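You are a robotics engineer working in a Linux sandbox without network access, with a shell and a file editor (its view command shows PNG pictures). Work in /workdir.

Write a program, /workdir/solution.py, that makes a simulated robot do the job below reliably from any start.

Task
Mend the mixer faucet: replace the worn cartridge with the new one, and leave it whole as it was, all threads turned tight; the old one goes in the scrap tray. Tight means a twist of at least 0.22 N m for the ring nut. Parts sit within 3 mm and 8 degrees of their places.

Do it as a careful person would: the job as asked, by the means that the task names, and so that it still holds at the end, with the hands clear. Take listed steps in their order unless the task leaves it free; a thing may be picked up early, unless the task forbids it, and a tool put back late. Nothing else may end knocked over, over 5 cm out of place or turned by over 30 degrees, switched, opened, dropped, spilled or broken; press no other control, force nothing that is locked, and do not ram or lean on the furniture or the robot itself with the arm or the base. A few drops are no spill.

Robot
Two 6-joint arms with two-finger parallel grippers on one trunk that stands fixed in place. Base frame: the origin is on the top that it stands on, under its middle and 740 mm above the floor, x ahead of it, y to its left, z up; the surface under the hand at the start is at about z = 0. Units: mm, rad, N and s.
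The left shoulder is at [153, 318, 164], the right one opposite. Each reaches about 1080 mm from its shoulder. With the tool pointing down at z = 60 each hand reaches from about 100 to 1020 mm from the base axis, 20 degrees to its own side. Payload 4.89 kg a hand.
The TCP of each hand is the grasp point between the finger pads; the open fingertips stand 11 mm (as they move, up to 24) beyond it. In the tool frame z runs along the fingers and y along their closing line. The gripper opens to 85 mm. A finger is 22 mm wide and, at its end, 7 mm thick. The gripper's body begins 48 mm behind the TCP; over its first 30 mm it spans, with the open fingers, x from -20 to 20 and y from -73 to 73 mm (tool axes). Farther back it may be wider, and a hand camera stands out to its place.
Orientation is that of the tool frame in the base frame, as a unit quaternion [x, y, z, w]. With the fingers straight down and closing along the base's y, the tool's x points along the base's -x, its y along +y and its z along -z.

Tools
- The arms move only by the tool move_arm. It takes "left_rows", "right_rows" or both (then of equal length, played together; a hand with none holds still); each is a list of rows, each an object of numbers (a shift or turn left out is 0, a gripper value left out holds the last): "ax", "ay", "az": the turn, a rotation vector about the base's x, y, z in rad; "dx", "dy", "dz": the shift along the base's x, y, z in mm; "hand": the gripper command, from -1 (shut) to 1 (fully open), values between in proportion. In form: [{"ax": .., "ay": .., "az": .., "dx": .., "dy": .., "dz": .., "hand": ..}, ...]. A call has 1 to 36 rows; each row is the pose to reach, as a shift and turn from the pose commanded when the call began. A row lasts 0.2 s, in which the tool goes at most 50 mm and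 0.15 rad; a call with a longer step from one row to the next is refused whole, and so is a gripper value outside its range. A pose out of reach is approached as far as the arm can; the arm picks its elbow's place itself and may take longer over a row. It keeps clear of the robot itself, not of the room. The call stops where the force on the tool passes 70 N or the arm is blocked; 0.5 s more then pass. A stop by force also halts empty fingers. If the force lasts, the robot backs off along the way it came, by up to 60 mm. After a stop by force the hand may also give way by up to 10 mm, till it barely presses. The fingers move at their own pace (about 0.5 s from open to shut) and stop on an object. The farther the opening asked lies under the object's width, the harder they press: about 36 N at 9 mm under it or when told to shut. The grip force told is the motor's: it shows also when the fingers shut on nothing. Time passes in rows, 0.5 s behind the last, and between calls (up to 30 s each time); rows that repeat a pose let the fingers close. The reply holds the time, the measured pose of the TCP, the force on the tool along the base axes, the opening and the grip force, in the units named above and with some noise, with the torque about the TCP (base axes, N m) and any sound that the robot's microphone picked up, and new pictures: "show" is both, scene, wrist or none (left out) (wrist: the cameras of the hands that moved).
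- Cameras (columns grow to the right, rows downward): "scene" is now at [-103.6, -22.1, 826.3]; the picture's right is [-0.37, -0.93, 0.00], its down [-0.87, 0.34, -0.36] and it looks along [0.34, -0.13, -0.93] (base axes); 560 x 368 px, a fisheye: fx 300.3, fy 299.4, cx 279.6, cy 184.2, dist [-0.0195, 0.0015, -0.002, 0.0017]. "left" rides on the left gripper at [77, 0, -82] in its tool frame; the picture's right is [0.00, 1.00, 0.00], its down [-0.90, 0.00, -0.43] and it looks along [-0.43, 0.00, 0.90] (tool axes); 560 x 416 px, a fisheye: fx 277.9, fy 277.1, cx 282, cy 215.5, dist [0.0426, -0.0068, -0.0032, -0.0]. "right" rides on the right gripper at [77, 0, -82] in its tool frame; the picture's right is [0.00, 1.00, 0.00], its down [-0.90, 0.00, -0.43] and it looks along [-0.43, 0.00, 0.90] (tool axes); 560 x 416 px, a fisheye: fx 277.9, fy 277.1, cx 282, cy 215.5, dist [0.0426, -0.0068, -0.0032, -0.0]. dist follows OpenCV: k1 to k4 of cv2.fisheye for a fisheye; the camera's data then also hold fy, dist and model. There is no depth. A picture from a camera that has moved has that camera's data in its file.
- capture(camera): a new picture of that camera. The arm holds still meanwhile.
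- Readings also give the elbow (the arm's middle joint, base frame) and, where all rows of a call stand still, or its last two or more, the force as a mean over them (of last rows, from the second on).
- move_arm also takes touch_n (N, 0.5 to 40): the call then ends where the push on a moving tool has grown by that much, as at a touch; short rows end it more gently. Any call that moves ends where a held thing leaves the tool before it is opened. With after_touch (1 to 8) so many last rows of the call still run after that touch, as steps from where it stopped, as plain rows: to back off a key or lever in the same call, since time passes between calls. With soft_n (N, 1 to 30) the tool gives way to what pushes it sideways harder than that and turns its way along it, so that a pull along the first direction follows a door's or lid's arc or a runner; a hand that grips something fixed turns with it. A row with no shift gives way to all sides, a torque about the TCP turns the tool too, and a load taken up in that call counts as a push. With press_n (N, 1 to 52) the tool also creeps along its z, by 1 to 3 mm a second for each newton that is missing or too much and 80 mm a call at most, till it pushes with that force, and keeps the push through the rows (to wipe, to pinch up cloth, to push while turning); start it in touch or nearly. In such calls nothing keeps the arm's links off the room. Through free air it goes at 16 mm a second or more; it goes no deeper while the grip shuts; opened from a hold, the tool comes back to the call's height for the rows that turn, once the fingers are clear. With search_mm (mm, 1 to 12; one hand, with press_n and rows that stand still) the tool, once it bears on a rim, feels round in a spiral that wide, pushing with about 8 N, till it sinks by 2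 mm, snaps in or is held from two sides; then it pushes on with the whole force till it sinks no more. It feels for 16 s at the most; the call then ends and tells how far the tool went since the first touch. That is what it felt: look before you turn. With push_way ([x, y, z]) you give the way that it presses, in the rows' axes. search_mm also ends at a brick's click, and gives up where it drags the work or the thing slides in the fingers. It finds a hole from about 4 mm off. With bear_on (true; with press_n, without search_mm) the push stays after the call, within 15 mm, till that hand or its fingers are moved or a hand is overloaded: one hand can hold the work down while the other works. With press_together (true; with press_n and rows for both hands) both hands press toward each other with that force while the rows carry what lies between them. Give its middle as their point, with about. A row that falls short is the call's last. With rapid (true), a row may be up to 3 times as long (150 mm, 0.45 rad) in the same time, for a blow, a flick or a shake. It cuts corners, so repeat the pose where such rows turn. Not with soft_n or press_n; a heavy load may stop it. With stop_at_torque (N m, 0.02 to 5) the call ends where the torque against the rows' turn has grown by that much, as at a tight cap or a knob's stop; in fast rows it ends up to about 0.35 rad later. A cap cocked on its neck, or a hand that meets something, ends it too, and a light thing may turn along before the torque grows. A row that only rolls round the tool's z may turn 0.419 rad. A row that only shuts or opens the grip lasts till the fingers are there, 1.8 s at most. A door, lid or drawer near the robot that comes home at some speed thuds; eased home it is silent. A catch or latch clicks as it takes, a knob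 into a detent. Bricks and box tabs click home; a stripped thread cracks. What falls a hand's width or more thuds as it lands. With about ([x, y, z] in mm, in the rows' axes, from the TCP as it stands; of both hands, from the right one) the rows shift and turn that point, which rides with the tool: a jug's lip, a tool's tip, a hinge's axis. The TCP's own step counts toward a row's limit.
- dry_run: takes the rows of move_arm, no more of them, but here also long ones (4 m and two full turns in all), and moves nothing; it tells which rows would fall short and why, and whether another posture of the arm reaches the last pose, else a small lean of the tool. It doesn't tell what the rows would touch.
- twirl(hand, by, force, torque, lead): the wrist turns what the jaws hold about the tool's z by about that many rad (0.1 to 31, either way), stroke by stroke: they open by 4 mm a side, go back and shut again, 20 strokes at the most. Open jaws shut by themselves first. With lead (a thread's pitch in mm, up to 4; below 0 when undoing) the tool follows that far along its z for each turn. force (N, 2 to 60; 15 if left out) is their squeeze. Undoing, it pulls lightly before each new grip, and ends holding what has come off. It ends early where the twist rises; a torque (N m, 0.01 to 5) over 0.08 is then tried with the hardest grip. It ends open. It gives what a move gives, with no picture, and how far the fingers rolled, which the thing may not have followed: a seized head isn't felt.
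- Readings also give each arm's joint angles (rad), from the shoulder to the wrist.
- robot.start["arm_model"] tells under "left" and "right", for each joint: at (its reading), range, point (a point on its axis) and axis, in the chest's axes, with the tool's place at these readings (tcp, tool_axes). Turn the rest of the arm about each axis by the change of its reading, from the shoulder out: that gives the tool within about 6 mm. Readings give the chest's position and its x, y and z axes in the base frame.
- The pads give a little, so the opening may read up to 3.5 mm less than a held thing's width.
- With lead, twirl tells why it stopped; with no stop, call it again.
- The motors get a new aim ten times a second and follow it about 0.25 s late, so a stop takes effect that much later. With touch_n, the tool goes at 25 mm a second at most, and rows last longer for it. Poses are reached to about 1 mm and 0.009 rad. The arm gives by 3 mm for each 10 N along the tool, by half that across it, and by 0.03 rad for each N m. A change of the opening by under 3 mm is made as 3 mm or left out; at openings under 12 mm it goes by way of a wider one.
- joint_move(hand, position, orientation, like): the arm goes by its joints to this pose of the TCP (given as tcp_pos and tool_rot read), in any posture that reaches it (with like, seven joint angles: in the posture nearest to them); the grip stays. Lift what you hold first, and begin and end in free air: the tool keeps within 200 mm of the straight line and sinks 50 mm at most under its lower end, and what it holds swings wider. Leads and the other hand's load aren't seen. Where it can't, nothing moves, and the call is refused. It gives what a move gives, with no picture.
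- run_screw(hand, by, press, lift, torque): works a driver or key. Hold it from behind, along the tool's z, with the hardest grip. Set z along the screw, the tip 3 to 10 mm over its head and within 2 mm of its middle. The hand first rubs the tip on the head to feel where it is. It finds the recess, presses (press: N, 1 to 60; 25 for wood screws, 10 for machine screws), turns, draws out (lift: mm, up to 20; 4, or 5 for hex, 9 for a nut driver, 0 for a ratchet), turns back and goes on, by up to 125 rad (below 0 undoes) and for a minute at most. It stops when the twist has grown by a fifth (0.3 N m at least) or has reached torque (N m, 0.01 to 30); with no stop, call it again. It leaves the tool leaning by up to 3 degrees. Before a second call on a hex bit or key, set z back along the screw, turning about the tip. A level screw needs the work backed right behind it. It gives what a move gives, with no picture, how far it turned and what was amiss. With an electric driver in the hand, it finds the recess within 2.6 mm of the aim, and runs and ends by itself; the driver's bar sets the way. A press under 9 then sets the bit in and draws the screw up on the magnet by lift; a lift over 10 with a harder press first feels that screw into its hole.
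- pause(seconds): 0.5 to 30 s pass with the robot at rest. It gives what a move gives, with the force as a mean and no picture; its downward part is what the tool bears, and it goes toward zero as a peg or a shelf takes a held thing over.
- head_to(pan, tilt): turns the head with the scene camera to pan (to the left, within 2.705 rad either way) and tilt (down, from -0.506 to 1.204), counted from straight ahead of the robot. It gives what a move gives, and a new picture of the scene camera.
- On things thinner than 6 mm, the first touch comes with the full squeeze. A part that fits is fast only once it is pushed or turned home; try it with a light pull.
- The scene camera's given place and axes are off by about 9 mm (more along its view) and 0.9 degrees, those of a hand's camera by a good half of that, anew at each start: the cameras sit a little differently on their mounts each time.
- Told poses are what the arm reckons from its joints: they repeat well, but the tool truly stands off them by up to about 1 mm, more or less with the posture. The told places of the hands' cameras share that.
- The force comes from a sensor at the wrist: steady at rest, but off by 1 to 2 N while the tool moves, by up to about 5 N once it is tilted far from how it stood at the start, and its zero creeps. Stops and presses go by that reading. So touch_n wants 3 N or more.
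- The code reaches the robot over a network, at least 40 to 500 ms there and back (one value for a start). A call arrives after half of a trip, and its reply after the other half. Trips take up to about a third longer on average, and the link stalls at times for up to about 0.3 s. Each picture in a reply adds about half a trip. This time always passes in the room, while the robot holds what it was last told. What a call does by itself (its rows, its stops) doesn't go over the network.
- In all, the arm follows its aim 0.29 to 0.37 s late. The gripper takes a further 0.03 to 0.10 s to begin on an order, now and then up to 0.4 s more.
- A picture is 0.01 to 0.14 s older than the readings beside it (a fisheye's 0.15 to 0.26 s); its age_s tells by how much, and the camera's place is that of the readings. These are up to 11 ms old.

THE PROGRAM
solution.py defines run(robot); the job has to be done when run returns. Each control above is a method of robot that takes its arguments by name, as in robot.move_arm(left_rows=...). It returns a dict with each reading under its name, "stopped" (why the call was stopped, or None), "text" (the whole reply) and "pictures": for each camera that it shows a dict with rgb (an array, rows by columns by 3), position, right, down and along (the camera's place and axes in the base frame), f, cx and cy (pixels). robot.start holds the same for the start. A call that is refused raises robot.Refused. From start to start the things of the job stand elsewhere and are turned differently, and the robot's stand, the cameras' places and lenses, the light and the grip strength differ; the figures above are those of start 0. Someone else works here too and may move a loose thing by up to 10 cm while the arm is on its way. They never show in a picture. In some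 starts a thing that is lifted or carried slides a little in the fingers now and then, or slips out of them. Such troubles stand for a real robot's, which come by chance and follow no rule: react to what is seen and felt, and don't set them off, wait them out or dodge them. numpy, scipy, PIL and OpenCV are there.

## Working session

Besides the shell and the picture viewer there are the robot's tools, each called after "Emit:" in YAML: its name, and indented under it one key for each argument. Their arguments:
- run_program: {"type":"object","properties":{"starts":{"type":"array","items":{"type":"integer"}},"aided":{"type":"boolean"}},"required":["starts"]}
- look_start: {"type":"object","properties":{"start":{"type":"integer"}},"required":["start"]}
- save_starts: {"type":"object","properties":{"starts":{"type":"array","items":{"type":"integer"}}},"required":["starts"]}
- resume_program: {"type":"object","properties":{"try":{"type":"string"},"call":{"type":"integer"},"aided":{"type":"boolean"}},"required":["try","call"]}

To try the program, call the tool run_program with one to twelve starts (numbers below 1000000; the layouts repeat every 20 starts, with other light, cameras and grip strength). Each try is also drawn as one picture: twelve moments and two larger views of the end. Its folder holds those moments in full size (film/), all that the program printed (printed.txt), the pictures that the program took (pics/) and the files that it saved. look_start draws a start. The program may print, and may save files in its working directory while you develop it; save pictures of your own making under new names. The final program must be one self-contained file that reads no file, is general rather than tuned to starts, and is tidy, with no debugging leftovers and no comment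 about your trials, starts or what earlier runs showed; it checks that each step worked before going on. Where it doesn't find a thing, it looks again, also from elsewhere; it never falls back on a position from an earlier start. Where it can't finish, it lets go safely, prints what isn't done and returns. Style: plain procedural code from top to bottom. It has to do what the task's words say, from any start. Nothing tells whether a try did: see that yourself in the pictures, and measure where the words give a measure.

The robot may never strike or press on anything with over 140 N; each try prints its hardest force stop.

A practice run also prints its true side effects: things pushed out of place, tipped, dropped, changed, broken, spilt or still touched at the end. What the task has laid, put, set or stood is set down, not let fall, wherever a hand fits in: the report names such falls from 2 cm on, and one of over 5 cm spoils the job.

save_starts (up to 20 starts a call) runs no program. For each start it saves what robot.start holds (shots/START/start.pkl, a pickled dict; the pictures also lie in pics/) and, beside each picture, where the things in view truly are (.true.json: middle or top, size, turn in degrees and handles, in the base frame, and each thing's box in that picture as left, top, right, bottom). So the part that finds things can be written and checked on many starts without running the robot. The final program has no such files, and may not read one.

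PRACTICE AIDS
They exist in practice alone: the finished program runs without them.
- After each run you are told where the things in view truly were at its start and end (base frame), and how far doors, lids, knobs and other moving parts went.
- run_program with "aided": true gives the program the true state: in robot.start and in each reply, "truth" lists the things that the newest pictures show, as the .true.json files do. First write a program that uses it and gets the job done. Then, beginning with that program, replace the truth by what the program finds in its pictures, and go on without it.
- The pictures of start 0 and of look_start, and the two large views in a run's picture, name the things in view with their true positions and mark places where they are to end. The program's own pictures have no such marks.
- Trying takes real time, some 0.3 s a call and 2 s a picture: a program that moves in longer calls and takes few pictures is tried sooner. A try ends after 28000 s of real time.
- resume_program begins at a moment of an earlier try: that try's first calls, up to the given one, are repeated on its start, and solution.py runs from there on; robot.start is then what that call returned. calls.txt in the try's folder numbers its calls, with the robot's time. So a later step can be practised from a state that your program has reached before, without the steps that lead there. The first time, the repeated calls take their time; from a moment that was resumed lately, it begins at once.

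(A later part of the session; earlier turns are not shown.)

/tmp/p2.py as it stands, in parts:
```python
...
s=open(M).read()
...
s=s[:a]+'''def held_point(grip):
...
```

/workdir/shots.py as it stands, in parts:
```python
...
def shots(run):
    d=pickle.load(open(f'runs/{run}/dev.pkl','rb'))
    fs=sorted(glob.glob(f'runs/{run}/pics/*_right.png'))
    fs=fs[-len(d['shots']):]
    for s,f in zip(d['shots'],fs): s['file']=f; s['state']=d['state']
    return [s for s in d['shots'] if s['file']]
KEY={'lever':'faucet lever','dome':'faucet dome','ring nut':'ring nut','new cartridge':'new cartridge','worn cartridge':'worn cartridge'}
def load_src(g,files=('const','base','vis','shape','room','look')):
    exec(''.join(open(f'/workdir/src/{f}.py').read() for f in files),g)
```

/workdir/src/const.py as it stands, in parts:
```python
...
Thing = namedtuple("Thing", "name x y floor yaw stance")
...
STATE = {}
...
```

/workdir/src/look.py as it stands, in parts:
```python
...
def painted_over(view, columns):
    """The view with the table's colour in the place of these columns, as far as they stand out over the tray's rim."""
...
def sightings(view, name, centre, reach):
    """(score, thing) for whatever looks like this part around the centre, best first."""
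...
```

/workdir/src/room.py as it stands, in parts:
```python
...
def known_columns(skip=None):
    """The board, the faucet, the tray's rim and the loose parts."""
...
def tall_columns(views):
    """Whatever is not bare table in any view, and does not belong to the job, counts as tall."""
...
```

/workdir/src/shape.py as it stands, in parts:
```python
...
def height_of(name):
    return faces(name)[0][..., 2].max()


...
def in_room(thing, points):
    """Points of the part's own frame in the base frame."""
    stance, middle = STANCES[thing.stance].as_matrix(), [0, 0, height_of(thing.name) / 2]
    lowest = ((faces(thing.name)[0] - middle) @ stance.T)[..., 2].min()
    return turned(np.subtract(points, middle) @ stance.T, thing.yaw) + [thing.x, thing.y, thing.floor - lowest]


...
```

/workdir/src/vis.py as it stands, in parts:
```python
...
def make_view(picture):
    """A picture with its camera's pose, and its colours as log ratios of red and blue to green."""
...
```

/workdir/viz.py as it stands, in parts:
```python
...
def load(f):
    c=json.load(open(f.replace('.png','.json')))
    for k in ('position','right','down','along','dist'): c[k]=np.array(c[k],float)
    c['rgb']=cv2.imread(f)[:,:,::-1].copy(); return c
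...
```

```bash
cd /workdir; cat src/main.py
```

```text
# ---------------------------------------------------------------- loose parts

def held_point(grip):
    thing = grip.thing
    return turned(grip.point, thing.yaw) + [thing.x, thing.y, thing.floor]


def hand_pose(grip):
    return pose_around(held_point(grip) + [0, 0, 10 * abs(grip.tilt)], grip.yaw, grip.tilt, grip.width)


def carried(grip, place, floor, yaw):
    """The same grip with the part at another place and the hand at another yaw."""
    thing = grip.thing._replace(x=place[0], y=place[1], floor=floor, yaw=grip.thing.yaw + yaw - grip.yaw)
    return grip._replace(thing=thing, yaw=yaw)


def usual_grip(thing, yaw):
    """The hand points down and closes across the part's axis."""
    name, height = thing.name, height_of(thing.name)
    if thing.stance == "upright":
        hold, width = FITS[name].hold, FITS[name].width
    elif name == "lever":
        hold, width = height / 2, diameter_of(name) if thing.stance == "inverted" else height
    else:
        hold, width = height - 16 if thing.stance == "inverted" else 16, diameter_of(name)
    return Grip(thing, yaw, 0, in_room(thing._replace(x=0, y=0, floor=0, yaw=0), [0, 0, hold]), width, spread(width), True)


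def pinches(thing, yaw):
    """(point, width) wherever the pads at this yaw would close on the widest place between them."""
    x, y, z = in_room(thing._replace(x=0, y=0, floor=0, yaw=thing.yaw - yaw), surface(thing.name)).T
    for along in range(-54, 55, 6):
        for tip in (5, 12, 20, 30, 42, 55):
            between = y[(np.abs(x - along) < 12) & (z > tip - 1)]
            on_pads = y[(np.abs(x - along) < 5) & (z > tip + 3) & (z < tip + 28)]
            if len(on_pads) and max(np.ptp(between) - 1, 6) < np.ptp(on_pads) < 74:
                yield turned([along, (on_pads.min() + on_pads.max()) / 2, tip + 10], yaw - thing.yaw), np.ptp(on_pads)


def best_grip(grips, costs=0.0):
    thing, poses = grips[0].thing, np.array([hand_pose(grip) for grip in grips])
    columns = all_columns(thing.name)
    columns = columns[(columns[:, 3] > thing.floor) & (cKDTree(poses[:, :2]).query(columns[:, :2])[0] < 170)]
    best = best_pose(poses, [min(clearance(pose, grip.gap, columns), 10) for pose, grip in zip(poses, grips)], costs)
    if best is None:
        raise Mishap("the hand has no room at the " + thing.name)
    return grips[best]


def choose_grip(thing):
    """The usual grip where it has room and has not failed before; else the deepest and straightest that will do."""
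    place, square = (thing.x, thing.y), thing.name == "new cartridge" and thing.stance == "upright"
    period = math.pi / 8 if is_round(thing) else math.pi / 2
    grips = [usual_grip(thing, yaw) for yaw in hand_yaws(place, thing.yaw, period if is_round(thing) or square else math.pi)]
    costs = [0.0] * len(grips)
    for yaw in hand_yaws(place, thing.yaw, period):
        for point, width in pinches(thing, yaw):
            for tilt in (0, 0.35, -0.35, 0.7, -0.7):
                for gap, cost in ((spread(width), 6), (width + 10, 9)):
                    grips.append(Grip(thing, yaw, tilt, point, width, gap, False))
                    costs.append(cost + 10 * abs(tilt) + 0.1 * np.linalg.norm(point - grips[0].point))
    for k, grip in enumerate(grips):
        costs[k] += sum(22 * (math.dist(held_point(grip)[:2], held_point(other)[:2]) < 15) * (0.5 + 0.5 * (grip.tilt == other.tilt))
                        for other in STATE["failed"] if abs(math.sin(grip.yaw - other.yaw)) < 0.5)
    return best_grip(grips, costs)


def centre_in_fingers(grip):
    """Grips once more at right angles, where there is room, so that the part stands on the hand's axis."""
    turn = math.copysign(math.pi / 2, wrist_middle(here()) - grip.yaw)
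    poses = [hand_pose(grip._replace(yaw=grip.yaw + share * turn)) for share in np.linspace(0.2, 1, 5)]
    columns = all_columns(grip.thing.name)
    if min(clearance(pose, grip.gap, columns) for pose in poses) < 8 or not reachable(*poses):
        return grip
    poses[-1][:2] = here()[:2]
    set_fingers(grip.gap)
    if not (move(poses[-1]) and squeeze(grip.width)):
        raise Mishap("the fingers missed the " + grip.thing.name)
    return grip._replace(yaw=grip.yaw + turn)


def close_on(grip):
    """Slides the open fingers round the part and shuts them; gives the grip as it turned out."""
    pose, back = hand_pose(grip), np.array([*orientation(grip.yaw, grip.tilt).apply([0, 0, -1]), 0, 0])
    travel(at_height(pose + 80 * back, HOVER_Z), opening=grip.gap)
    arrived = move(pose + 80 * back, pose, step=5.0, touch_n=6)
    short = (here() - pose) @ back
    if short < 25:
        if not arrived:
            nudge(1.5 * back[:3])
        if squeeze(grip.width) and short < 4 and grip.usual:
            return grip
        width = float(reading("opening"))
        if abs(width - grip.width) < 6 and squeeze(width):
            return grip._replace(point=grip.point + [0, 0, short], width=width, usual=False)
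        set_fingers(grip.gap)
    move(pose + max(80, short + 10) * back, step=20.0)
    raise Mishap("the fingers missed the " + grip.thing.name)


def pick_up(name):
    locate(name)
    STATE["failed"].append(choose_grip(STATE["loose"][name]))
    note("grip", name, STATE["failed"][-1][1:])
    grip = close_on(STATE["failed"][-1])
    if grip.usual and grip.thing.stance == "upright" and name in ("new cartridge", "ring nut", "dome"):
        grip = centre_in_fingers(grip)
        if name == "new cartridge":
            across_flats = reading("opening") < grip.width
            grip = grip._replace(thing=grip.thing._replace(yaw=grip.yaw + (0 if across_flats else math.pi / 2)))
    del STATE["loose"][name]
    STATE["grip"] = grip
    pose, back = here(), np.array([*orientation(grip.yaw, grip.tilt).apply([0, 0, -1]), 0, 0])
    from_trunk = np.array([*pose[:2], 0, 0, 0]) * np.clip(130 / math.hypot(*pose[:2]) - 1, 0, 0.3)
    if not (move(pose + 10 * back, pose + 10 * back + from_trunk, pose + 80 * back + from_trunk, step=10.0, touch_n=15)
            and holds(grip.width)):
        raise Mishap("the %s caught on something or slipped out of the fingers" % name)
    STATE["failed"].clear()
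    return grip


def let_go():
    STATE["grip"] = None
    ease()
    set_fingers(spread(reading("opening")))


def touch_down(z):
    """Lowers the held part till it rests, at about this height of the hand; False if that is much higher."""
    descend(z - 20, touch=4)
    if here()[2] > z + 3:
        descend(z - 20, touch=4)
    note("touch down", here()[2] - z)
    return here()[2] < z + LONGEST_SLIDE


def set_down(grip):
    """Carries the held part to the place that this grip names and stands it there."""
    pose, thing = hand_pose(grip), grip.thing
    travel(at_height(pose, pose[2] + 45))
    if not holds(grip.width):
        raise Mishap("the %s slipped out of the fingers" % thing.name)
    if not touch_down(pose[2]):
        STATE["taken"].append(part_columns(thing))
        raise Mishap("something is in the way of the " + thing.name)
    STATE["loose"][thing.name] = thing


def leave(name):
    """Lets go of a part that has been set down and looks how it rests."""
    let_go()
    rise(HOVER_Z)
    locate(name)


def put_away():
    """Sets the held part down as it is: the worn cartridge in the tray, any other on the table."""
    grip = STATE["grip"]
    name = grip.thing.name
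    if name == "worn cartridge":
        locate_tray()
        places = turned([(0, shift, 0) for shift in (0, 25, -25)], STATE["tray"][2])[:, :2] + STATE["tray"][:2]
    else:
        places = free_spots(grip.thing)[:60:15]
    along_spout = STATE["faucet"][2] + grip.yaw - grip.thing.yaw
    ranked = [(rank, carried(grip, place, floor_at(place), yaw)) for rank, place in enumerate(places)
              for yaw in hand_yaws(place, along_spout, 2 * math.pi if name == "lever" else math.pi / 8)]
    set_down(best_grip([option for _, option in ranked], [rank for rank, _ in ranked]))
    leave(name)


def swing(point, yaw, width, tilt):
    """Tilts the hand about a point between its fingers."""
    return move(*(pose_around(point, yaw, angle, width) for angle in np.linspace(here()[4], tilt, 7)))


def tipping_site(grip):
    """This grip at a free place where the hand and the wrist have room to lean far over."""
    columns = all_columns(grip.thing.name)
    for place in free_spots(grip.thing)[::3]:
        poses = [pose_around([*place, 16], wrist_middle(place), tilt, grip.width) for tilt in TIPPING_TILTS]
        if min(clearance(pose, spread(grip.width), columns, WRIST_BALLS) for pose in poses) > 15:
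            way = route(poses[0])
            if way and reachable(*way, poses[1]):
                return carried(grip, place, 0.0, wrist_middle(place))
    raise Mishap("there is no room to stand the %s up" % grip.thing.name)


def stand_up():
    """Stands a fallen round part on its foot, a quarter turn at a time, each by tilting the hand that holds it."""
    grip = tipping_site(STATE["grip"])
    set_down(grip)
    thing, yaw, width = grip.thing, grip.yaw, grip.width
    top_toward_camera = thing.stance == "inverted" or math.cos(yaw - thing.yaw) > 0
    first, last = TIPPING_TILTS if top_toward_camera else TIPPING_TILTS[::-1]
    x, y, height = held_point(grip)
    for next_height in [width / 2] * (thing.stance == "inverted") + [16]:
        STATE["grip"] = None
        ease()
        set_fingers(width + 10)
        swing([x, y, height + 5], yaw, width, first)
        if not (descend(pose_around([x, y, height], yaw, first, width)[2]) and squeeze(width)):
            raise Mishap("the fingers missed the " + thing.name)
        if not swing([x, y, 45], yaw, width, last):
            raise Mishap("the %s slipped out of the fingers" % thing.name)
        touch_down(pose_around([x, y, next_height], yaw, last, width)[2])
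        height = next_height
    leave(thing.name)


def turn_lever_over():
    """The left hand takes the fallen lever by its handle and rolls it upright; the right one takes it back."""
    grip = STATE["grip"]
    heading = math.atan2(*(HANDOVER[:2] - arm_base("left"))[::-1])
    grip = carried(grip, HANDOVER, HANDOVER[2], hand_yaws(HANDOVER, heading + grip.yaw - grip.thing.yaw, 2 * math.pi)[0])
    travel(hand_pose(grip))
    handle = in_room(grip.thing, [-78, 0, 19.5])
    level = Rotation.from_euler("z", heading)
    side = 1 if grip.thing.stance == "right side" else -1
    jaws = Rotation.from_euler("x", side * math.pi / 2) * orientation(0, -math.pi / 2)
    fallen, camera_down, upright = level * STANCES[grip.thing.stance] * jaws, orientation(heading, -math.pi / 2), level * jaws
    back = np.array([0, 0, finger_reach(7) - 10])
    try:
        for place in (*LEFT_PARKING[::-1], LEFT_WAITING):
            move_left(place, opening=50)
        move_left(handle - camera_down.apply(back + [0, 0, 70]), camera_down)
        move_left(handle - fallen.apply(back + [0, 0, 70]), fallen)
        move_left(handle - fallen.apply(back), fallen)
        command("move_arm", left_rows=[row(opening=0)])
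        note("left holds", reading("opening", "left"))
        if not holds(7, "left"):
            raise Mishap("the left hand missed the lever")
        STATE["grip"] = None
        set_fingers(80)
        rise(here()[2] + 65)
        for rotation in (camera_down, upright):
            move_left(handle - rotation.apply(back), rotation)
        x, y, floor = handle - level.apply([-78, 0, 19.5])
        grip = usual_grip(Thing("lever", x, y, floor, heading, "upright"), grip.yaw)
        move(at_height(hand_pose(grip), here()[2]))
        if not (descend(hand_pose(grip)[2]) and squeeze(grip.width)):
            raise Mishap("the right hand missed the lever")
        STATE["grip"] = grip
    finally:
        command("move_arm", left_rows=[row(opening=50)])
        rotation = Rotation.from_quat(reading("tool_rot", "left"))
        move_left(reading("tcp_pos", "left") - rotation.apply([0, 0, 70]), rotation)
        move_left(reading("tcp_pos", "left"), camera_down)
        move_left(LEFT_WAITING)
        park_left_hand()


def fetch(name):
    """Takes a loose part in the grip that suits the faucet; a fallen or hemmed-in part is first stood in the open."""
    for _ in range(5):
        grip = pick_up(name)
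        if not grip.usual:
            put_away()
        elif grip.thing.stance == "upright":
            return grip
        elif name == "lever":
            turn_lever_over()
            put_away()
        else:
            stand_up()
    raise Mishap("the %s would not stand" % name)


# ---------------------------------------------------------------- parts on the faucet

def seated_grip(name, turn=0.0, period=math.pi, above=0.0):
    """The grip on a part that sits on the faucet, or so much above its seat; the hand is turned against the part."""
    x, y, heading = STATE["faucet"]
    yaw = hand_yaws((x, y), heading + turn, period)[0]
    return usual_grip(Thing(name, x, y, FITS[name].seat + above, yaw - turn, "upright"), yaw)


def feel_top(name, force=0.0):
    """Bears on the part's top with the fingertips and tells how much higher it is than when seated."""
    fit = FITS[name]
    pose = at_height(hand_pose(seated_grip(name)), fit.seat + height_of(name) + finger_reach(fit.probe))
    rise(CARRY_Z)
    travel(at_height(pose, CARRY_Z - 10), opening=fit.probe)
    descend(pose[2] - 8, touch=4)
    if here()[2] > pose[2] - 6:
        push(max(force, 6))
    above = here()[2] - pose[2]
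    note("top", name, above)
    ease()
    rise(CARRY_Z)
    return above


def take_hold(grip):
    """Grips a part on the faucet from above; False if it is not there."""
    pose = hand_pose(grip)
    travel(at_height(pose, CARRY_Z - 20), opening=grip.gap)
    return descend(pose[2]) and squeeze(grip.width)


def regrip_nut(yaw):
    """Opens, turns the hand to this yaw and grips the ring nut again."""
    width = FITS["ring nut"].width
    set_fingers(width + 14)
    roll(yaw - here()[3], step=0.4)
    move([*STATE["faucet"][:2], *here()[2:4], 0])
    if not squeeze(width):
        raise Mishap("the fingers missed the ring nut")


def feel_axis():
    """The jaws draw the hand onto the tight ring nut, which tells the faucet's axis along their line."""
    for turn in (math.pi / 2, 0):
        regrip_nut(wrist_middle(here()) - STROKE / 2 + turn)
        line = np.array([-math.sin(here()[3]), math.cos(here()[3])])
        STATE["faucet"][:2] += line * np.clip(line @ (here()[:2] - STATE["faucet"][:2]), -3, 3)
        note("axis", STATE["faucet"])


def unscrew():
    """Turns the ring nut stroke by stroke till a light pull lifts it."""
    for _ in range(8):
        regrip_nut(wrist_middle(here()) - STROKE / 2)
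        roll(STROKE, THREAD_PITCH * STROKE / (2 * math.pi), step=0.25)
        height = here()[2]
        nudge((0, 0, 3.5))
        if here()[2] > height + 1.5:
            return
        nudge((0, 0, -3.5))
    raise Mishap("the ring nut does not come free")


def screw_tight():
    """Turns the ring nut down till the twist rises, then on in small steps till it is tight."""
    move(at_height(here(), hand_pose(seated_grip("ring nut", above=4.5))[2]))
    for _ in range(8):
        regrip_nut(wrist_middle(here()) + STROKE / 2)
        if not roll(-STROKE, press_n=4, stop_at_torque=0.12):
            for _ in range(16):
                roll(-0.02)
                if reading("torque")[2] > TIGHT_TORQUE:
                    note("tight", reading("torque")[2])
                    return let_go()
        ease()
    raise Mishap("the ring nut does not get tight")


def lower_on(grip):
    """Puts the held part on the faucet and lets go of it there."""
    name = grip.thing.name
    fit, period = FITS[name], {"lever": 2 * math.pi, "new cartridge": math.pi}.get(name, math.pi / 12)
    pose = hand_pose(seated_grip(name, grip.yaw - grip.thing.yaw, period))
    travel(at_height(pose, pose[2] + fit.entry - fit.seat + LONGEST_SLIDE))
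    if not holds(grip.width):
        raise Mishap("the %s slipped out of the fingers" % name)
    descend(pose[2] - 2, touch=4)
    note("touch", name, here()[2] - pose[2])
    if here()[2] > pose[2] + fit.caught:
        press(max(fit.guide, 8), search_mm=4)
        note("search", name, here()[2] - pose[2])
    press(fit.guide, soft_n=2)
    note("press", name, here()[2] - pose[2])
    if here()[2] > pose[2] + fit.caught + 3 or not holds(grip.width):
        raise Mishap("the %s does not go on" % name)
    let_go()


# ---------------------------------------------------------------- the steps of the job

def take_off(name):
    """Takes a part off the faucet and puts it away; one that is no longer there is looked for."""
    if name in STATE["loose"]:
        return locate(name)
    untouched = name in STATE["untouched"]
    STATE["untouched"].discard(name)
    above = 0.0 if untouched else feel_top(name)
    grip = seated_grip(name, period=2 * math.pi if name == "lever" else math.pi, above=max(above, 0.0))
    if above < -5 or not take_hold(grip):
        free_hand()
        return locate(name)
    if name == "ring nut":
        if untouched:
            feel_axis()
        unscrew()
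    STATE["grip"] = grip = grip._replace(yaw=here()[3] if name == "ring nut" else grip.yaw)
    if not (move(at_height(here(), here()[2] + 25), step=3.0) and move(at_height(here(), CARRY_Z), step=20.0)
            and holds(grip.width)):
        raise Mishap("the %s slipped out of the fingers" % name)
    put_away()


def remove(name):
    """Takes a part off and sees to it that the worn cartridge, and no other part, is in the tray."""
    def misplaced():
        return (STATE["loose"][name].floor == TRAY_FLOOR) != (name == "worn cartridge")

    if name in STATE["loose"]:
        locate_tray()
    take_off(name)
    if misplaced():
        pick_up(name)
        put_away()
    if misplaced():
        raise Mishap("the %s is not where it belongs" % name)


def put_on(name):
    """Fits a loose part, makes it fast and feels whether it sits at its height."""
    if name not in STATE["loose"]:
        take_off(name)
    lower_on(fetch(name))
    if name == "ring nut":
        screw_tight()
    if abs(feel_top(name, FITS[name].home)) > 2:
        raise Mishap("the %s is not seated" % name)


def free_hand():
    """Sets down what the hand still holds, and lifts it clear."""
    grip = STATE["grip"]
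    if grip and holds(grip.width):
        ease()
        put_away()
    elif reading("grasp_force") > 5:
        let_go()
    STATE["grip"] = None
    rise(CARRY_Z)


def attempt(step, *arguments):
    """Does a step, and after a mishap again from the state that it left."""
    for tries in range(1, TRIES + 1):
        try:
            if tries > 1:
                free_hand()
            return step(*arguments)
        except Mishap as mishap:
            note("MISHAP", mishap)
            if tries == TRIES:
                raise
            print("Trying again:", mishap)


def run(robot):
    STATE.update(robot=robot, reply=robot.start, mount=np.zeros(6), loose={}, grip=None, taken=[], failed=[],
                 untouched={"lever", "dome", "ring nut", "worn cartridge"})
    STATE["tall"] = robot_columns()
    steps = [("move the left hand aside", park_left_hand), ("find the faucet", survey),
             ("find the new cartridge", locate, "new cartridge")]
    steps += [("remove the " + name, remove, name) for name in ("lever", "dome", "ring nut", "worn cartridge")]
    steps += [("fit the " + name, put_on, name) for name in ("new cartridge", "ring nut", "dome", "lever")]
    steps += [("check the tray", remove, "worn cartridge")]
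    try:
        while steps:
            attempt(*steps[0][1:])
            note("DONE", steps[0][0])
            steps.pop(0)
        print("The faucet is mended.")
    except Mishap as mishap:
        print("Stopped, as %s. Not done: %s." % (mishap, ", ".join(step[0] for step in steps)))
    try:
        attempt(free_hand)
    except Mishap:
        descend(20, touch=4)
        let_go()
    rise(TALL + 80)
```

```bash
cd /workdir; cat src/dev.py src/x_drop.py shots.py t14.py lg.py build.sh ed.py; ls runs | tail -40
```

```text
# ================================================================ development only
import pickle as _pickle
_LOG = open("log.txt", "w")
_DEV = {"n": 0, "truth": {}, "shots": [], "new": {}}
_command = command


def _fmt(value):
    if isinstance(value, np.ndarray) and value.ndim == 0:
        return "%.2f" % value
    if isinstance(value, (np.ndarray, list, tuple)):
        return "[" + " ".join(_fmt(v) for v in value) + "]"
    if isinstance(value, (float, np.floating)):
        return "%.2f" % value
    return str(value)


def note(*values):
    _LOG.write("## " + " ".join(_fmt(v) for v in values) + "\n")
    _LOG.flush()


def command(name, **arguments):
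    import sys
    reply = _command(name, **arguments)
    _DEV["n"] += 1
    frame, names = sys._getframe(1), []
    while frame and len(names) < 4 and frame.f_code.co_name not in ("run", "attempt"):
        names.append(frame.f_code.co_name)
        frame = frame.f_back
    line = "%d %s" % (_DEV["n"], ">".join(names[::-1]))
    if "right_tcp_pos" in reply:
        pose = here()
        extra = [l[:170] for l in reply["text"].split("\n")
                 if not l.startswith(("time", "left_", "right_", "chest", "head pan", "left joints", "right joints", "stops so far"))]
        if "left_rows" in arguments:
            extra.append("LEFT %s op%s F%s" % (reply["left_tcp_pos"], reply["left_opening"], reply["left_contact_force"]))
        line += " t=%.1f %s y%.1f t%.1f F%s Tz%.2f op%.1f %s" % (
            reply["time"], reply["right_tcp_pos"], math.degrees(pose[3]), math.degrees(pose[4]),
            reply["right_contact_force"], reply["right_torque"][2], reply["right_opening"], extra or "")
    elif name == "dry_run":
        line += " " + reply["text"][:120]
    if name == "capture":
        _DEV["new"] = {o["name"]: o for o in reply.get("truth", [])}
        _DEV["truth"].update(_DEV["new"])
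        _DEV["shots"].append({"call": _DEV["n"], "by": names, "truth": _DEV["new"], "pose": here(),
                              "opening": float(reading("opening")), "loose": {k: tuple(v) for k, v in STATE["loose"].items()},
                              "tray": STATE.get("tray")})
        line += " TRUTH " + "; ".join("%s %s %s/%s" % (o["name"].split()[0][:4] + o["name"].split()[-1][:4], o["centre"], o["yaw"], o["tilt"])
                                for o in _DEV["new"].values() if "centre" in o and o["name"] != "leaflet")
        _pickle.dump({"shots": _DEV["shots"], "state": {k: v for k, v in STATE.items() if k not in ("robot", "reply", "loose", "grip", "failed", "first views")}},
                     open("dev.pkl", "wb"))
    _LOG.write(line + "\n")
    _LOG.flush()
    return reply


# ---------------------------------------------------------------- practice only: let go of parts in mid-air to rehearse the recoveries
_travel, _DROPPED = travel, set()
_DROP_PARTS = {"lever", "dome", "ring nut", "worn cartridge", "new cartridge"}


def travel(goal, opening=None):
    import sys
    grip, caller = STATE["grip"], sys._getframe(1).f_code.co_name
    if "rng" not in _DEV:
        _DEV["rng"] = np.random.default_rng(int(np.asarray(STATE["robot"].start["pictures"]["scene"]["rgb"], np.int64).sum()))
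    rng = _DEV["rng"]
    if grip and caller in ("set_down", "lower_on") and grip.thing.name in _DROP_PARTS - _DROPPED and rng.random() < 0.6:
        _DROPPED.add(grip.thing.name)
        poses = steps_through(route(goal), 40.0, 0.125)
        poses = poses[:max(1, int(rng.uniform(0.15, 0.95) * len(poses)))]
        last = poses[-1].copy()
        last[2] = max(last[2], 150 if math.dist(last[:2], STATE["faucet"][:2]) > 150 else 235)
        last[4] += rng.uniform(-0.6, 0.6)
        move(*poses[:-1], last)
        note("DROP", grip.thing.name, here())
        set_fingers(spread(grip.width))
        set_fingers(grip.width - 10)
        raise Mishap("deliberate drop of the " + grip.thing.name)
    return _travel(goal, opening)
import pickle,glob,viz,numpy as np
def shots(run):
    d=pickle.load(open(f'runs/{run}/dev.pkl','rb'))
    fs=sorted(glob.glob(f'runs/{run}/pics/*_right.png'))
    fs=fs[-len(d['shots']):]
    for s,f in zip(d['shots'],fs): s['file']=f; s['state']=d['state']
    return [s for s in d['shots'] if s['file']]
KEY={'lever':'faucet lever','dome':'faucet dome','ring nut':'ring nut','new cartridge':'new cartridge','worn cartridge':'worn cartridge'}
def load_src(g,files=('const','base','vis','shape','room','look')):
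    exec(''.join(open(f'/workdir/src/{f}.py').read() for f in files),g)
from shots import *
import sys,time
load_src(globals())
def note(*a): pass
for run in sorted(glob.glob('runs/'+sys.argv[1])):
    S=shots(run[5:]); st=dict(S[0]['state'])
    if 'faucet' not in st: continue
    STATE.update(st); STATE['table colour']=st.get('table colour',st.get('table_colour')); STATE['loose']={}
    views=[make_view(viz.load(s['file'])) for s in S[:6]]
    STATE['tall']=tall_columns(views)
    out=[]
    for sh,v in list(zip(S,views))[:3]:
        t=sh['truth'].get('new cartridge'); t0=time.time()
        f=sightings(v,'new cartridge',(380,-50),480)
        out.append(' '.join('%.2f%s@%.0f'%(s,th.stance[0],math.dist(th[1:3],t['centre'][:2]) if t else -1) for s,th in f[:2]) or ('none' if t else 'n/a'))
    print(run[-7:],'start:',' | '.join(out))
    if run[5:8]!='016': continue
    STATE['loose']={'lever':Thing('lever',2000,0,0,0,'upright')}
    for name in KEY:
        out=[]
        for sh in S[-3:]:
            t=sh['truth'].get(KEY[name]); v=make_view(viz.load(sh['file']))
            f=sightings(v,name,(380,-50),480)
            out.append(' '.join('%.2f%s@%.0f'%(s,th.stance[0],math.dist(in_room(th,[-37.5*(name=='lever'),0,12])[:2],t['centre'][:2]) if t else -1) for s,th in f[:2]) or ('none' if t else 'n/a'))
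        T=[sh['truth'][KEY[name]] for sh in S[-3:] if KEY[name] in sh['truth']]
        print('    ',name[:4],T and (T[0]['centre'],T[0]['tilt']),' | '.join(out))
"""lg.py RUN 'pattern' [after] [before]: compact log excerpt"""
import sys,re
run,pat=sys.argv[1],sys.argv[2]; after=int(sys.argv[3]) if len(sys.argv)>3 else 30; before=int(sys.argv[4]) if len(sys.argv)>4 else 0
keep=sys.argv[5] if len(sys.argv)>5 else None
L=open(f'/workdir/runs/{run}/log.txt').read().split('\n')
i=next(k for k,l in enumerate(L) if re.search(pat,l))
for l in L[max(0,i-before):i+after]:
    if 'every row is in reach' in l: continue
    if ' TRUTH ' in l:
        h,t=l.split(' TRUTH '); l=h.split()[0]+' T '+'; '.join(x for x in t.split('; ') if not keep or re.search(keep,x))
    l=re.sub(r"; the commanded pose[^']*?(['\"]|$)","",l); l=re.sub(r"s line, as far along as the tool got","",l)
    l=l.replace('the force on the tool changed by as much as was asked','TOUCH').replace('(right hand)','').replace('right hand would fall short','SHORT')
    l=re.sub(r' t=[\d.]+','',l); l=re.sub(r' Tz[-\d.]+','',l); l=l.replace('>move ',' ').replace('>set_fingers','')
    print(l[:210])
#!/bin/sh
# build.sh [dev files...]: concatenates the sources into solution.py
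cd /workdir
cat src/const.py src/base.py src/vis.py src/shape.py src/room.py src/look.py src/main.py "$@" > solution.py
python3 -m py_compile solution.py && wc -l solution.py
def sub(f,a,b,n=1):
    s=open(f).read(); assert a in s,(f,a); open(f,'w').write(s.replace(a,b) if n==0 else s.replace(a,b,n))
015_start2
015_start3
015_start6
015_start7
015_start8
015_start9
016_start20
016_start24
016_start25
016_start29
016_start30
016_start31
016_start33
016_start35
016_start36
016_start39
017_start0
017_start1
017_start17
017_start18
018_start0
018_start1
018_start10
018_start13
018_start17
018_start18
018_start19
018_start2
018_start3
018_start4
018_start6
018_start7
019_start40
019_start41
019_start42
019_start43
019_start45
019_start46
019_start48
019_start50
```

```bash
cd /workdir; cat > t21.py <<'EOF'
from shots import *
import sys,time
load_src(globals())
def note(*a): pass
# close looks: every part whose truth lies near the hand
res=[]
for run in sorted(glob.glob('runs/'+sys.argv[1])):
    S=shots(run[5:]); st=dict(S[0]['state'])
    if 'faucet' not in st: continue
    STATE.update(st); STATE['loose']={}; STATE['untouched']=set()
    views=[make_view(viz.load(s['file'])) for s in S[:6]]
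    STATE['tall']=tall_columns(views)
    for sh in S:
        if abs(sh['pose'][2]-200)>12: continue
        if sh.get('tray') is not None: STATE['tray']=sh['tray']
        for name,key in KEY.items():
            t=sh['truth'].get(key)
            if not t or t['centre'][2]>70: continue
            if math.dist(t['centre'][:2],sh['pose'][:2])>(60 if name=='lever' else 35): continue
            STATE['loose']={k:Thing(*v) for k,v in sh['loose'].items() if k!=name}
            place=sh['pose'][:2]
            tall = STATE["tall"][np.linalg.norm(STATE["tall"][:, :2] - place, axis=1) > 40]
            t0=time.time()
            f=sightings(painted_over(make_view(viz.load(sh['file'])), np.concatenate([known_columns(name), tall])), name, place, 100)
            dt=time.time()-t0
            out=' '.join('%.2f %s@%.1f'%(s,th.stance,math.dist(in_room(th,[-37.5*(name=='lever'),0,height_of(name)/2])[:2],t['centre'][:2])) for s,th in f[:2]) or 'none'
            odd = not f or f[0][0]<0.5 or (t['tilt']>10) or f[0][1].stance!='upright' or math.dist(in_room(f[0][1],[-37.5*(name=='lever'),0,height_of(name)/2])[:2],t['centre'][:2])>2.5
            res.append((name,f[0][0] if f else 0,dt))
            if odd: print(run[5:],sh['call'],name,'tilt',t['tilt'],'z',t['centre'][2],'|',out,flush=True)
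for name in KEY:
    a=np.array([r[1:] for r in res if r[0]==name])
    if len(a): print(name,len(a),'score min %.2f med %.2f time %.1f'%(a[:,0].min(),np.median(a[:,0]),a[:,1].mean()))
EOF
(python3 t21.py '018*' > tmp/a.txt 2>&1 &) ; python3 t21.py '019*' > tmp/b.txt 2>&1; sleep 45; cat tmp/a.txt; echo; cat tmp/b.txt
```

```text
Traceback (most recent call last):
  File "/workdir/t21.py", line 12, in <module>
    STATE['tall']=tall_columns(views)
                  ~~~~~~~~~~~~^^^^^^^
  File "<string>", line 680, in tall_columns
  File "<string>", line 668, in robot_columns
  File "<string>", line 140, in arm_base
KeyError: 'robot'

Traceback (most recent call last):
  File "/workdir/t21.py", line 12, in <module>
    STATE['tall']=tall_columns(views)
                  ~~~~~~~~~~~~^^^^^^^
  File "<string>", line 680, in tall_columns
  File "<string>", line 668, in robot_columns
  File "<string>", line 140, in arm_base
KeyError: 'robot'
```

```bash
cd /workdir; ls shots | head -30 | tr '\n' ' '; cat >> shots.py <<'EOF'
class Fake:
    class Refused(Exception): pass
    def __init__(self,n): self.start=pickle.load(open(f'/workdir/shots/{n%20}/start.pkl','rb'))
EOF
sed -i "s/STATE.update(st); STATE\['loose'\]={}; STATE\['untouched'\]=set()/STATE.update(st); STATE['loose']={}; STATE['untouched']=set(); STATE['robot']=Fake(int(run.split('start')[1]))/" t21.py
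(python3 t21.py '018*' > tmp/a.txt 2>&1 &) ; python3 t21.py '019*' > tmp/b.txt 2>&1; while pgrep -f t21.py >/dev/null; do sleep 2; done; cat tmp/a.txt; echo; cat tmp/b.txt
```

```text
0 1 10 11 12 13 14 15 16 17 18 19 2 3 4 5 6 7 8 9 018_start1 236 worn cartridge tilt 0 z 40.0 | 0.62 upright@4.4
018_start10 41 lever tilt 180 z 13.0 | 0.92 inverted@0.6
018_start13 233 worn cartridge tilt 0 z 40.0 | 0.64 upright@5.5
018_start17 278 worn cartridge tilt 0 z 40.0 | 0.78 upright@2.7
018_start6 107 ring nut tilt 180 z 8.0 | 0.91 inverted@0.9
018_start6 175 ring nut tilt 0 z 8.0 | 0.86 upright@3.0
lever 2 score min 0.91 med 0.92 time 0.6
ring nut 4 score min 0.86 med 0.89 time 0.1
new cartridge 11 score min 0.82 med 0.84 time 0.5
worn cartridge 11 score min 0.62 med 0.76 time 0.1

019_start40 164 worn cartridge tilt 83 z 25.0 | 0.80 lying@1.6
019_start40 188 new cartridge tilt 90 z 17.0 | 0.83 lying@2.5
019_start41 216 dome tilt 118 z 28.0 | 0.81 on its cone@1.7
019_start43 113 worn cartridge tilt 0 z 40.0 | 0.77 upright@2.8
019_start43 141 new cartridge tilt 85 z 21.0 | 0.78 lying@0.3
019_start43 222 ring nut tilt 149 z 19.0 | 0.73 upright@1.1
019_start45 118 ring nut tilt 117 z 24.0 | 0.82 lying@5.9
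019_start45 141 worn cartridge tilt 90 z 17.0 | 0.89 lying@1.3
019_start45 153 worn cartridge tilt 90 z 17.0 | 0.89 lying@1.1
019_start46 126 worn cartridge tilt 85 z 25.0 | 0.82 lying@1.6
019_start48 43 lever tilt 180 z 13.0 | 0.89 inverted@2.9 0.37 inverted@47.9
019_start50 42 lever tilt 180 z 13.0 | 0.94 inverted@1.0 0.36 left side@137.7
lever 5 score min 0.88 med 0.91 time 0.8
dome 2 score min 0.81 med 0.83 time 0.2
ring nut 5 score min 0.69 med 0.73 time 0.1
new cartridge 10 score min 0.78 med 0.84 time 0.4
worn cartridge 5 score min 0.77 med 0.82 time 0.1
```

```bash
cd /workdir; python3 - <<'EOF'
from shots import *
import collections
c=collections.Counter()
for run in sorted(glob.glob('runs/01[89]*')):
    for sh in shots(run[5:]):
        c[(tuple(sh['by'][:3]),int(round(sh['pose'][2],-1)))]+=1
for k,v in c.most_common(30): print(k,v)
EOF
```

```text
(('look', 'sight', 'approach'), 120) 109
(('look', 'look_from', 'lookout_views'), 420) 97
(('look', 'sight', 'inspect'), 200) 72
(('look', 'look_from', 'survey'), 240) 60
(('look', 'sight', 'leave'), 120) 60
(('look', 'look_from', 'locate_tray'), 330) 35
(('look', 'sight', 'approach'), 140) 14
(('look', 'sight', 'approach'), 130) 2
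```

```bash
cd /workdir; sed -i "s/if abs(sh\['pose'\]\[2\]-200)>12: continue/if not float(sys.argv[2])<sh['pose'][2]<float(sys.argv[3]): continue/; s/>(60 if name=='lever' else 35)/>float(sys.argv[4])/" t21.py
(python3 t21.py '018*' 190 210 130 > tmp/a.txt 2>&1 &) ; python3 t21.py '019*' 190 210 130 > tmp/b.txt 2>&1; while pgrep -f t21.py >/dev/null; do sleep 2; done; cat tmp/a.txt; echo; cat tmp/b.txt
(python3 t21.py '018*' 100 150 60 > tmp/a.txt 2>&1 &) ; python3 t21.py '019*' 100 150 60 > tmp/b.txt 2>&1; while pgrep -f t21.py >/dev/null; do sleep 2; done; cat tmp/a.txt; echo; cat tmp/b.txt
```

```text
018_start1 236 worn cartridge tilt 0 z 40.0 | 0.62 upright@4.4
018_start10 41 lever tilt 180 z 13.0 | 0.92 inverted@0.6
018_start13 233 worn cartridge tilt 0 z 40.0 | 0.64 upright@5.5
018_start17 174 lever tilt 0 z 13.0 | none
018_start17 174 dome tilt 0 z 19.0 | none
018_start17 278 worn cartridge tilt 0 z 40.0 | 0.78 upright@2.7
018_start19 210 lever tilt 0 z 13.0 | 0.52 left side@125.2
018_start6 107 dome tilt 0 z 19.0 | none
018_start6 107 ring nut tilt 180 z 8.0 | 0.91 inverted@0.9
018_start6 175 dome tilt 0 z 19.0 | none
018_start6 175 ring nut tilt 0 z 8.0 | 0.86 upright@3.0
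lever 4 score min 0.00 med 0.71 time 0.4
dome 5 score min 0.00 med 0.00 time 0.1
ring nut 4 score min 0.86 med 0.89 time 0.1
new cartridge 13 score min 0.75 med 0.84 time 0.4
worn cartridge 11 score min 0.62 med 0.76 time 0.1

019_start40 130 lever tilt 13 z 9.0 | 0.81 upright@3.8
019_start40 164 worn cartridge tilt 83 z 25.0 | 0.80 lying@1.6
019_start40 188 new cartridge tilt 90 z 17.0 | 0.83 lying@2.5
019_start41 216 dome tilt 118 z 28.0 | 0.81 on its cone@1.7
019_start41 216 worn cartridge tilt 0 z 40.0 | 0.71 lying@107.6
019_start42 180 ring nut tilt 0 z 12.0 | none
019_start43 113 worn cartridge tilt 0 z 40.0 | 0.77 upright@2.8
019_start43 141 new cartridge tilt 85 z 21.0 | 0.78 lying@0.3
019_start43 222 ring nut tilt 149 z 19.0 | 0.73 upright@1.1
019_start45 118 ring nut tilt 117 z 24.0 | 0.82 lying@5.9
019_start45 141 worn cartridge tilt 90 z 17.0 | 0.89 lying@1.3
019_start45 153 worn cartridge tilt 90 z 17.0 | 0.89 lying@1.1
019_start46 126 worn cartridge tilt 85 z 25.0 | 0.82 lying@1.6
019_start48 43 lever tilt 180 z 13.0 | 0.89 inverted@2.9 0.37 inverted@47.9
019_start50 42 lever tilt 180 z 13.0 | 0.94 inverted@1.0 0.36 left side@137.7
lever 7 score min 0.79 med 0.89 time 0.7
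dome 4 score min 0.78 med 0.83 time 0.3
ring nut 7 score min 0.00 med 0.73 time 0.1
new cartridge 13 score min 0.75 med 0.85 time 0.5
worn cartridge 6 score min 0.71 med 0.81 time 0.1
018_start1 112 worn cartridge tilt 0 z 40.0 | 0.56 upright@5.6
018_start10 220 lever tilt 180 z 13.0 | 0.92 inverted@2.3
018_start17 110 ring nut tilt 0 z 8.0 | 0.87 upright@2.8
018_start17 126 new cartridge tilt 0 z 36.0 | 0.83 upright@2.6
018_start17 147 ring nut tilt 0 z 8.0 | 0.86 upright@2.7
018_start18 118 new cartridge tilt 0 z 36.0 | 0.77 upright@2.7
018_start6 150 ring nut tilt 180 z 8.0 | 0.92 inverted@1.1
018_start6 178 ring nut tilt 0 z 8.0 | 0.89 upright@2.6
018_start7 93 ring nut tilt 0 z 8.0 | 0.87 upright@2.6
lever 22 score min 0.78 med 0.90 time 0.6
dome 25 score min 0.72 med 0.87 time 0.2
ring nut 24 score min 0.86 med 0.89 time 0.1
new cartridge 17 score min 0.55 med 0.83 time 0.5
worn cartridge 12 score min 0.56 med 0.60 time 0.1

019_start40 191 new cartridge tilt 90 z 17.0 | 0.80 lying@1.5
019_start40 198 new cartridge tilt 90 z 17.0 | 0.79 lying@1.7
019_start40 205 new cartridge tilt 90 z 17.0 | 0.78 lying@1.4
019_start40 212 new cartridge tilt 90 z 17.0 | 0.78 lying@1.4
019_start41 219 dome tilt 118 z 28.0 | 0.66 on its cone@5.4
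019_start41 226 dome tilt 117 z 28.0 | 0.72 on its cone@5.1
019_start41 229 dome tilt 117 z 28.0 | 0.88 on its cone@2.8
019_start41 232 dome tilt 117 z 28.0 | 0.90 on its cone@1.4
019_start41 235 dome tilt 117 z 28.0 | 0.81 on its cone@2.0
019_start41 238 dome tilt 117 z 28.0 | 0.86 on its cone@3.8
019_start41 243 dome tilt 117 z 28.0 | 0.86 on its cone@2.6
019_start41 246 dome tilt 117 z 28.0 | 0.90 on its cone@1.9
019_start41 249 dome tilt 117 z 28.0 | 0.58 on its cone@5.0
019_start41 252 lever tilt 0 z 13.0 | 0.59 left side@48.1 0.58 left side@94.5
019_start41 252 dome tilt 117 z 28.0 | 0.89 on its cone@2.1
019_start41 255 dome tilt 117 z 28.0 | 0.84 on its cone@1.7
019_start41 260 dome tilt 117 z 28.0 | 0.84 on its cone@4.0
019_start41 263 dome tilt 117 z 28.0 | 0.86 on its cone@3.2
019_start41 266 dome tilt 117 z 28.0 | 0.91 on its cone@1.7
019_start41 269 dome tilt 117 z 28.0 | 0.60 on its cone@5.2
019_start41 272 lever tilt 0 z 13.0 | 0.58 left side@52.0 0.46 left side@55.8
019_start41 272 dome tilt 117 z 28.0 | 0.69 on its cone@3.0
019_start43 144 new cartridge tilt 85 z 21.0 | 0.79 lying@0.5
019_start43 225 ring nut tilt 149 z 19.0 | 0.70 upright@2.4
019_start43 232 ring nut tilt 149 z 19.0 | 0.70 upright@2.1
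019_start43 239 ring nut tilt 149 z 19.0 | 0.70 upright@2.1
019_start43 246 ring nut tilt 149 z 19.0 | 0.69 upright@2.2
019_start45 144 worn cartridge tilt 90 z 17.0 | 0.88 lying@1.5
019_start45 156 worn cartridge tilt 90 z 17.0 | 0.88 lying@1.5
019_start45 168 ring nut tilt 122 z 24.0 | 0.61 lying@16.2
019_start45 168 worn cartridge tilt 90 z 21.0 | 0.81 lying@1.4
019_start45 199 ring nut tilt 122 z 24.0 | 0.69 lying@12.3
019_start45 199 worn cartridge tilt 90 z 21.0 | 0.80 lying@1.8
019_start45 207 ring nut tilt 122 z 24.0 | 0.68 lying@12.7
019_start45 207 worn cartridge tilt 90 z 21.0 | 0.78 lying@1.7
019_start45 214 ring nut tilt 123 z 24.0 | 0.68 lying@13.0
019_start45 214 worn cartridge tilt 90 z 21.0 | 0.76 lying@0.9
019_start45 221 ring nut tilt 123 z 24.0 | 0.68 lying@12.2
019_start45 221 worn cartridge tilt 90 z 21.0 | 0.74 lying@21.5
019_start45 228 ring nut tilt 123 z 24.0 | 0.68 lying@12.9
019_start45 228 worn cartridge tilt 90 z 21.0 | 0.74 lying@21.2
lever 5 score min 0.58 med 0.90 time 0.8
dome 23 score min 0.58 med 0.87 time 0.2
ring nut 15 score min 0.61 med 0.70 time 0.1
new cartridge 13 score min 0.70 med 0.80 time 0.5
worn cartridge 9 score min 0.74 med 0.80 time 0.1
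```

```bash
cd /workdir; cat > t22.py <<'EOF'
from shots import *
import sys,time
load_src(globals())
def note(*a): pass
for run in sorted(glob.glob('runs/'+sys.argv[1])):
    S=shots(run[5:]); st=dict(S[0]['state'])
    if 'faucet' not in st: continue
    STATE.update(st); STATE['loose']={}; STATE['untouched']=set(); STATE['robot']=Fake(int(run.split('start')[1]))
    if 'table colour' not in STATE or 'table_colour' in st: STATE['table colour']=st.get('table colour',st.get('table_colour'))
    firsts=[s for s in S[:7] if s['pose'][2]>380]
    n=0
    for sh in S[6:]:
        if sh['pose'][2]<380: continue
        if sh.get('tray') is not None: STATE['tray']=sh['tray']
        e=[f for f in firsts if np.abs(f['pose']-sh['pose']).max()<3 and abs(f['pose'][3]-sh['pose'][3])<0.1]
        n+=1
        if n>5: break
        for name,key in KEY.items():
            t=sh['truth'].get(key)
            if name in sh.get('loose',{}) or (t and t['centre'][2]>80): continue
            STATE['loose']={k:Thing(*v) for k,v in sh.get('loose',{}).items() if k!=name}
            v=make_view(viz.load(sh['file']))
            if e and name!='new cartridge': v['earlier']=make_view(viz.load(e[0]['file']))
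            t0=time.time()
            f=sightings(painted_over(v,known_columns(name)),name,(380,-50),480)
            out=' '.join('%.2f %s@%.0f'%(s,th.stance,math.dist(in_room(th,[-37.5*(name=='lever'),0,height_of(name)/2])[:2],t['centre'][:2]) if t else -1) for s,th in f[:2] if s>0.25) or 'none'
            if t or out!='none': print(run[5:],sh['call'],'diff' if e else 'raw ',name,t and (t['centre'],t['tilt']),'|',out,'%.1fs'%(time.time()-t0),flush=True)
EOF
(python3 t22.py '018*' > tmp/a.txt 2>&1 &) ; python3 t22.py '019*' > tmp/b.txt 2>&1; while pgrep -f t22.py >/dev/null; do sleep 2; done; cat tmp/a.txt; echo; cat tmp/b.txt
```

```text
018_start1 38 diff lever ([558.0, -85.0, 13.0], 0) | 0.91 upright@1 0.31 left side@134 1.2s
018_start10 38 diff lever ([489.0, -90.0, 13.0], 180) | 0.90 inverted@2 0.38 left side@232 2.3s
018_start17 171 diff ring nut ([465.0, 27.0, 8.0], 0) | 0.77 upright@3 0.2s
018_start2 123 diff new cartridge ([165.0, -1.0, 36.0], 0) | none 0.0s
018_start2 126 diff new cartridge ([165.0, -1.0, 36.0], 0) | 0.73 upright@1 0.33 lying@547 0.9s
018_start4 103 diff ring nut ([559.0, -75.0, 8.0], 0) | 0.77 upright@2 0.1s
018_start6 104 diff ring nut ([651.0, -172.0, 8.0], 180) | 0.80 inverted@2 0.1s

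019_start40 40 diff lever ([435.0, 102.0, 13.0], 0) | 0.91 upright@3 0.6s
019_start40 61 diff dome ([627.0, 149.0, 19.0], 0) | 0.84 upright@2 0.2s
019_start40 127 diff ring nut ([367.0, 94.0, 12.0], 10) | 0.63 lying@10 0.1s
019_start40 161 diff worn cartridge ([314.0, -79.0, 25.0], 83) | 0.69 lying@3 0.1s
019_start40 182 diff new cartridge ([129.0, 133.0, 17.0], 90) | none 0.5s
019_start41 106 diff ring nut ([531.0, -131.0, 8.0], 0) | 0.76 upright@2 0.1s
019_start41 213 diff dome ([278.0, -95.0, 28.0], 118) | 0.77 on its cone@1 0.26 on its cone@96 0.6s
019_start42 106 diff ring nut ([286.0, -107.0, 12.0], 0) | 0.75 upright@2 0.1s
019_start42 129 diff worn cartridge ([183.0, -122.0, 17.0], 90) | 0.48 upright@26 0.28 upright@138 0.2s
019_start42 141 diff worn cartridge ([183.0, -122.0, 17.0], 90) | 0.48 upright@26 0.29 upright@131 0.2s
019_start42 206 diff worn cartridge ([183.0, -122.0, 17.0], 90) | 0.48 upright@26 0.29 upright@132 0.2s
019_start43 110 diff worn cartridge ([231.0, 37.0, 40.0], 0) | 0.49 upright@16 0.1s
019_start43 135 diff new cartridge ([101.0, -40.0, 21.0], 85) | none 0.0s
019_start43 138 diff new cartridge ([101.0, -40.0, 21.0], 85) | 0.71 lying@1 0.35 lying@514 0.9s
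019_start43 219 diff ring nut ([449.0, 54.0, 19.0], 149) | 0.73 lying@5 0.1s
019_start45 39 diff lever ([179.0, 83.0, 13.0], 0) | 0.58 right side@19 0.25 right side@225 1.7s
019_start45 115 diff ring nut ([447.0, -212.0, 24.0], 117) | 0.80 lying@3 0.1s
019_start45 138 diff worn cartridge ([285.0, -182.0, 17.0], 90) | 0.87 lying@2 0.40 lying@131 0.4s
019_start46 40 diff lever ([601.0, 2.0, 13.0], 0) | 0.91 inverted@2 0.6s
019_start46 123 diff worn cartridge ([389.0, -172.0, 25.0], 85) | 0.78 lying@1 0.1s
019_start46 231 diff dome None | 0.54 inverted@-1 0.38 lying@-1 0.4s
019_start46 237 diff dome None | 0.65 on its cone@-1 0.2s
019_start46 237 diff new cartridge None | 0.31 lying@-1 0.4s
019_start46 243 diff dome None | 0.30 lying@-1 0.4s
019_start48 40 diff lever ([683.0, 144.0, 13.0], 180) | 0.87 inverted@3 0.6s
019_start50 39 diff lever ([512.0, 124.0, 13.0], 180) | 0.91 inverted@3 0.6s
019_start50 60 diff dome None | 0.53 inverted@-1 0.2s
019_start50 60 diff worn cartridge None | 0.54 lying@-1 0.2s
019_start50 63 diff dome None | 0.67 inverted@-1 0.2s
019_start50 63 diff worn cartridge None | 0.60 lying@-1 0.1s
019_start50 154 diff new cartridge None | 0.61 lying@-1 0.4s
```

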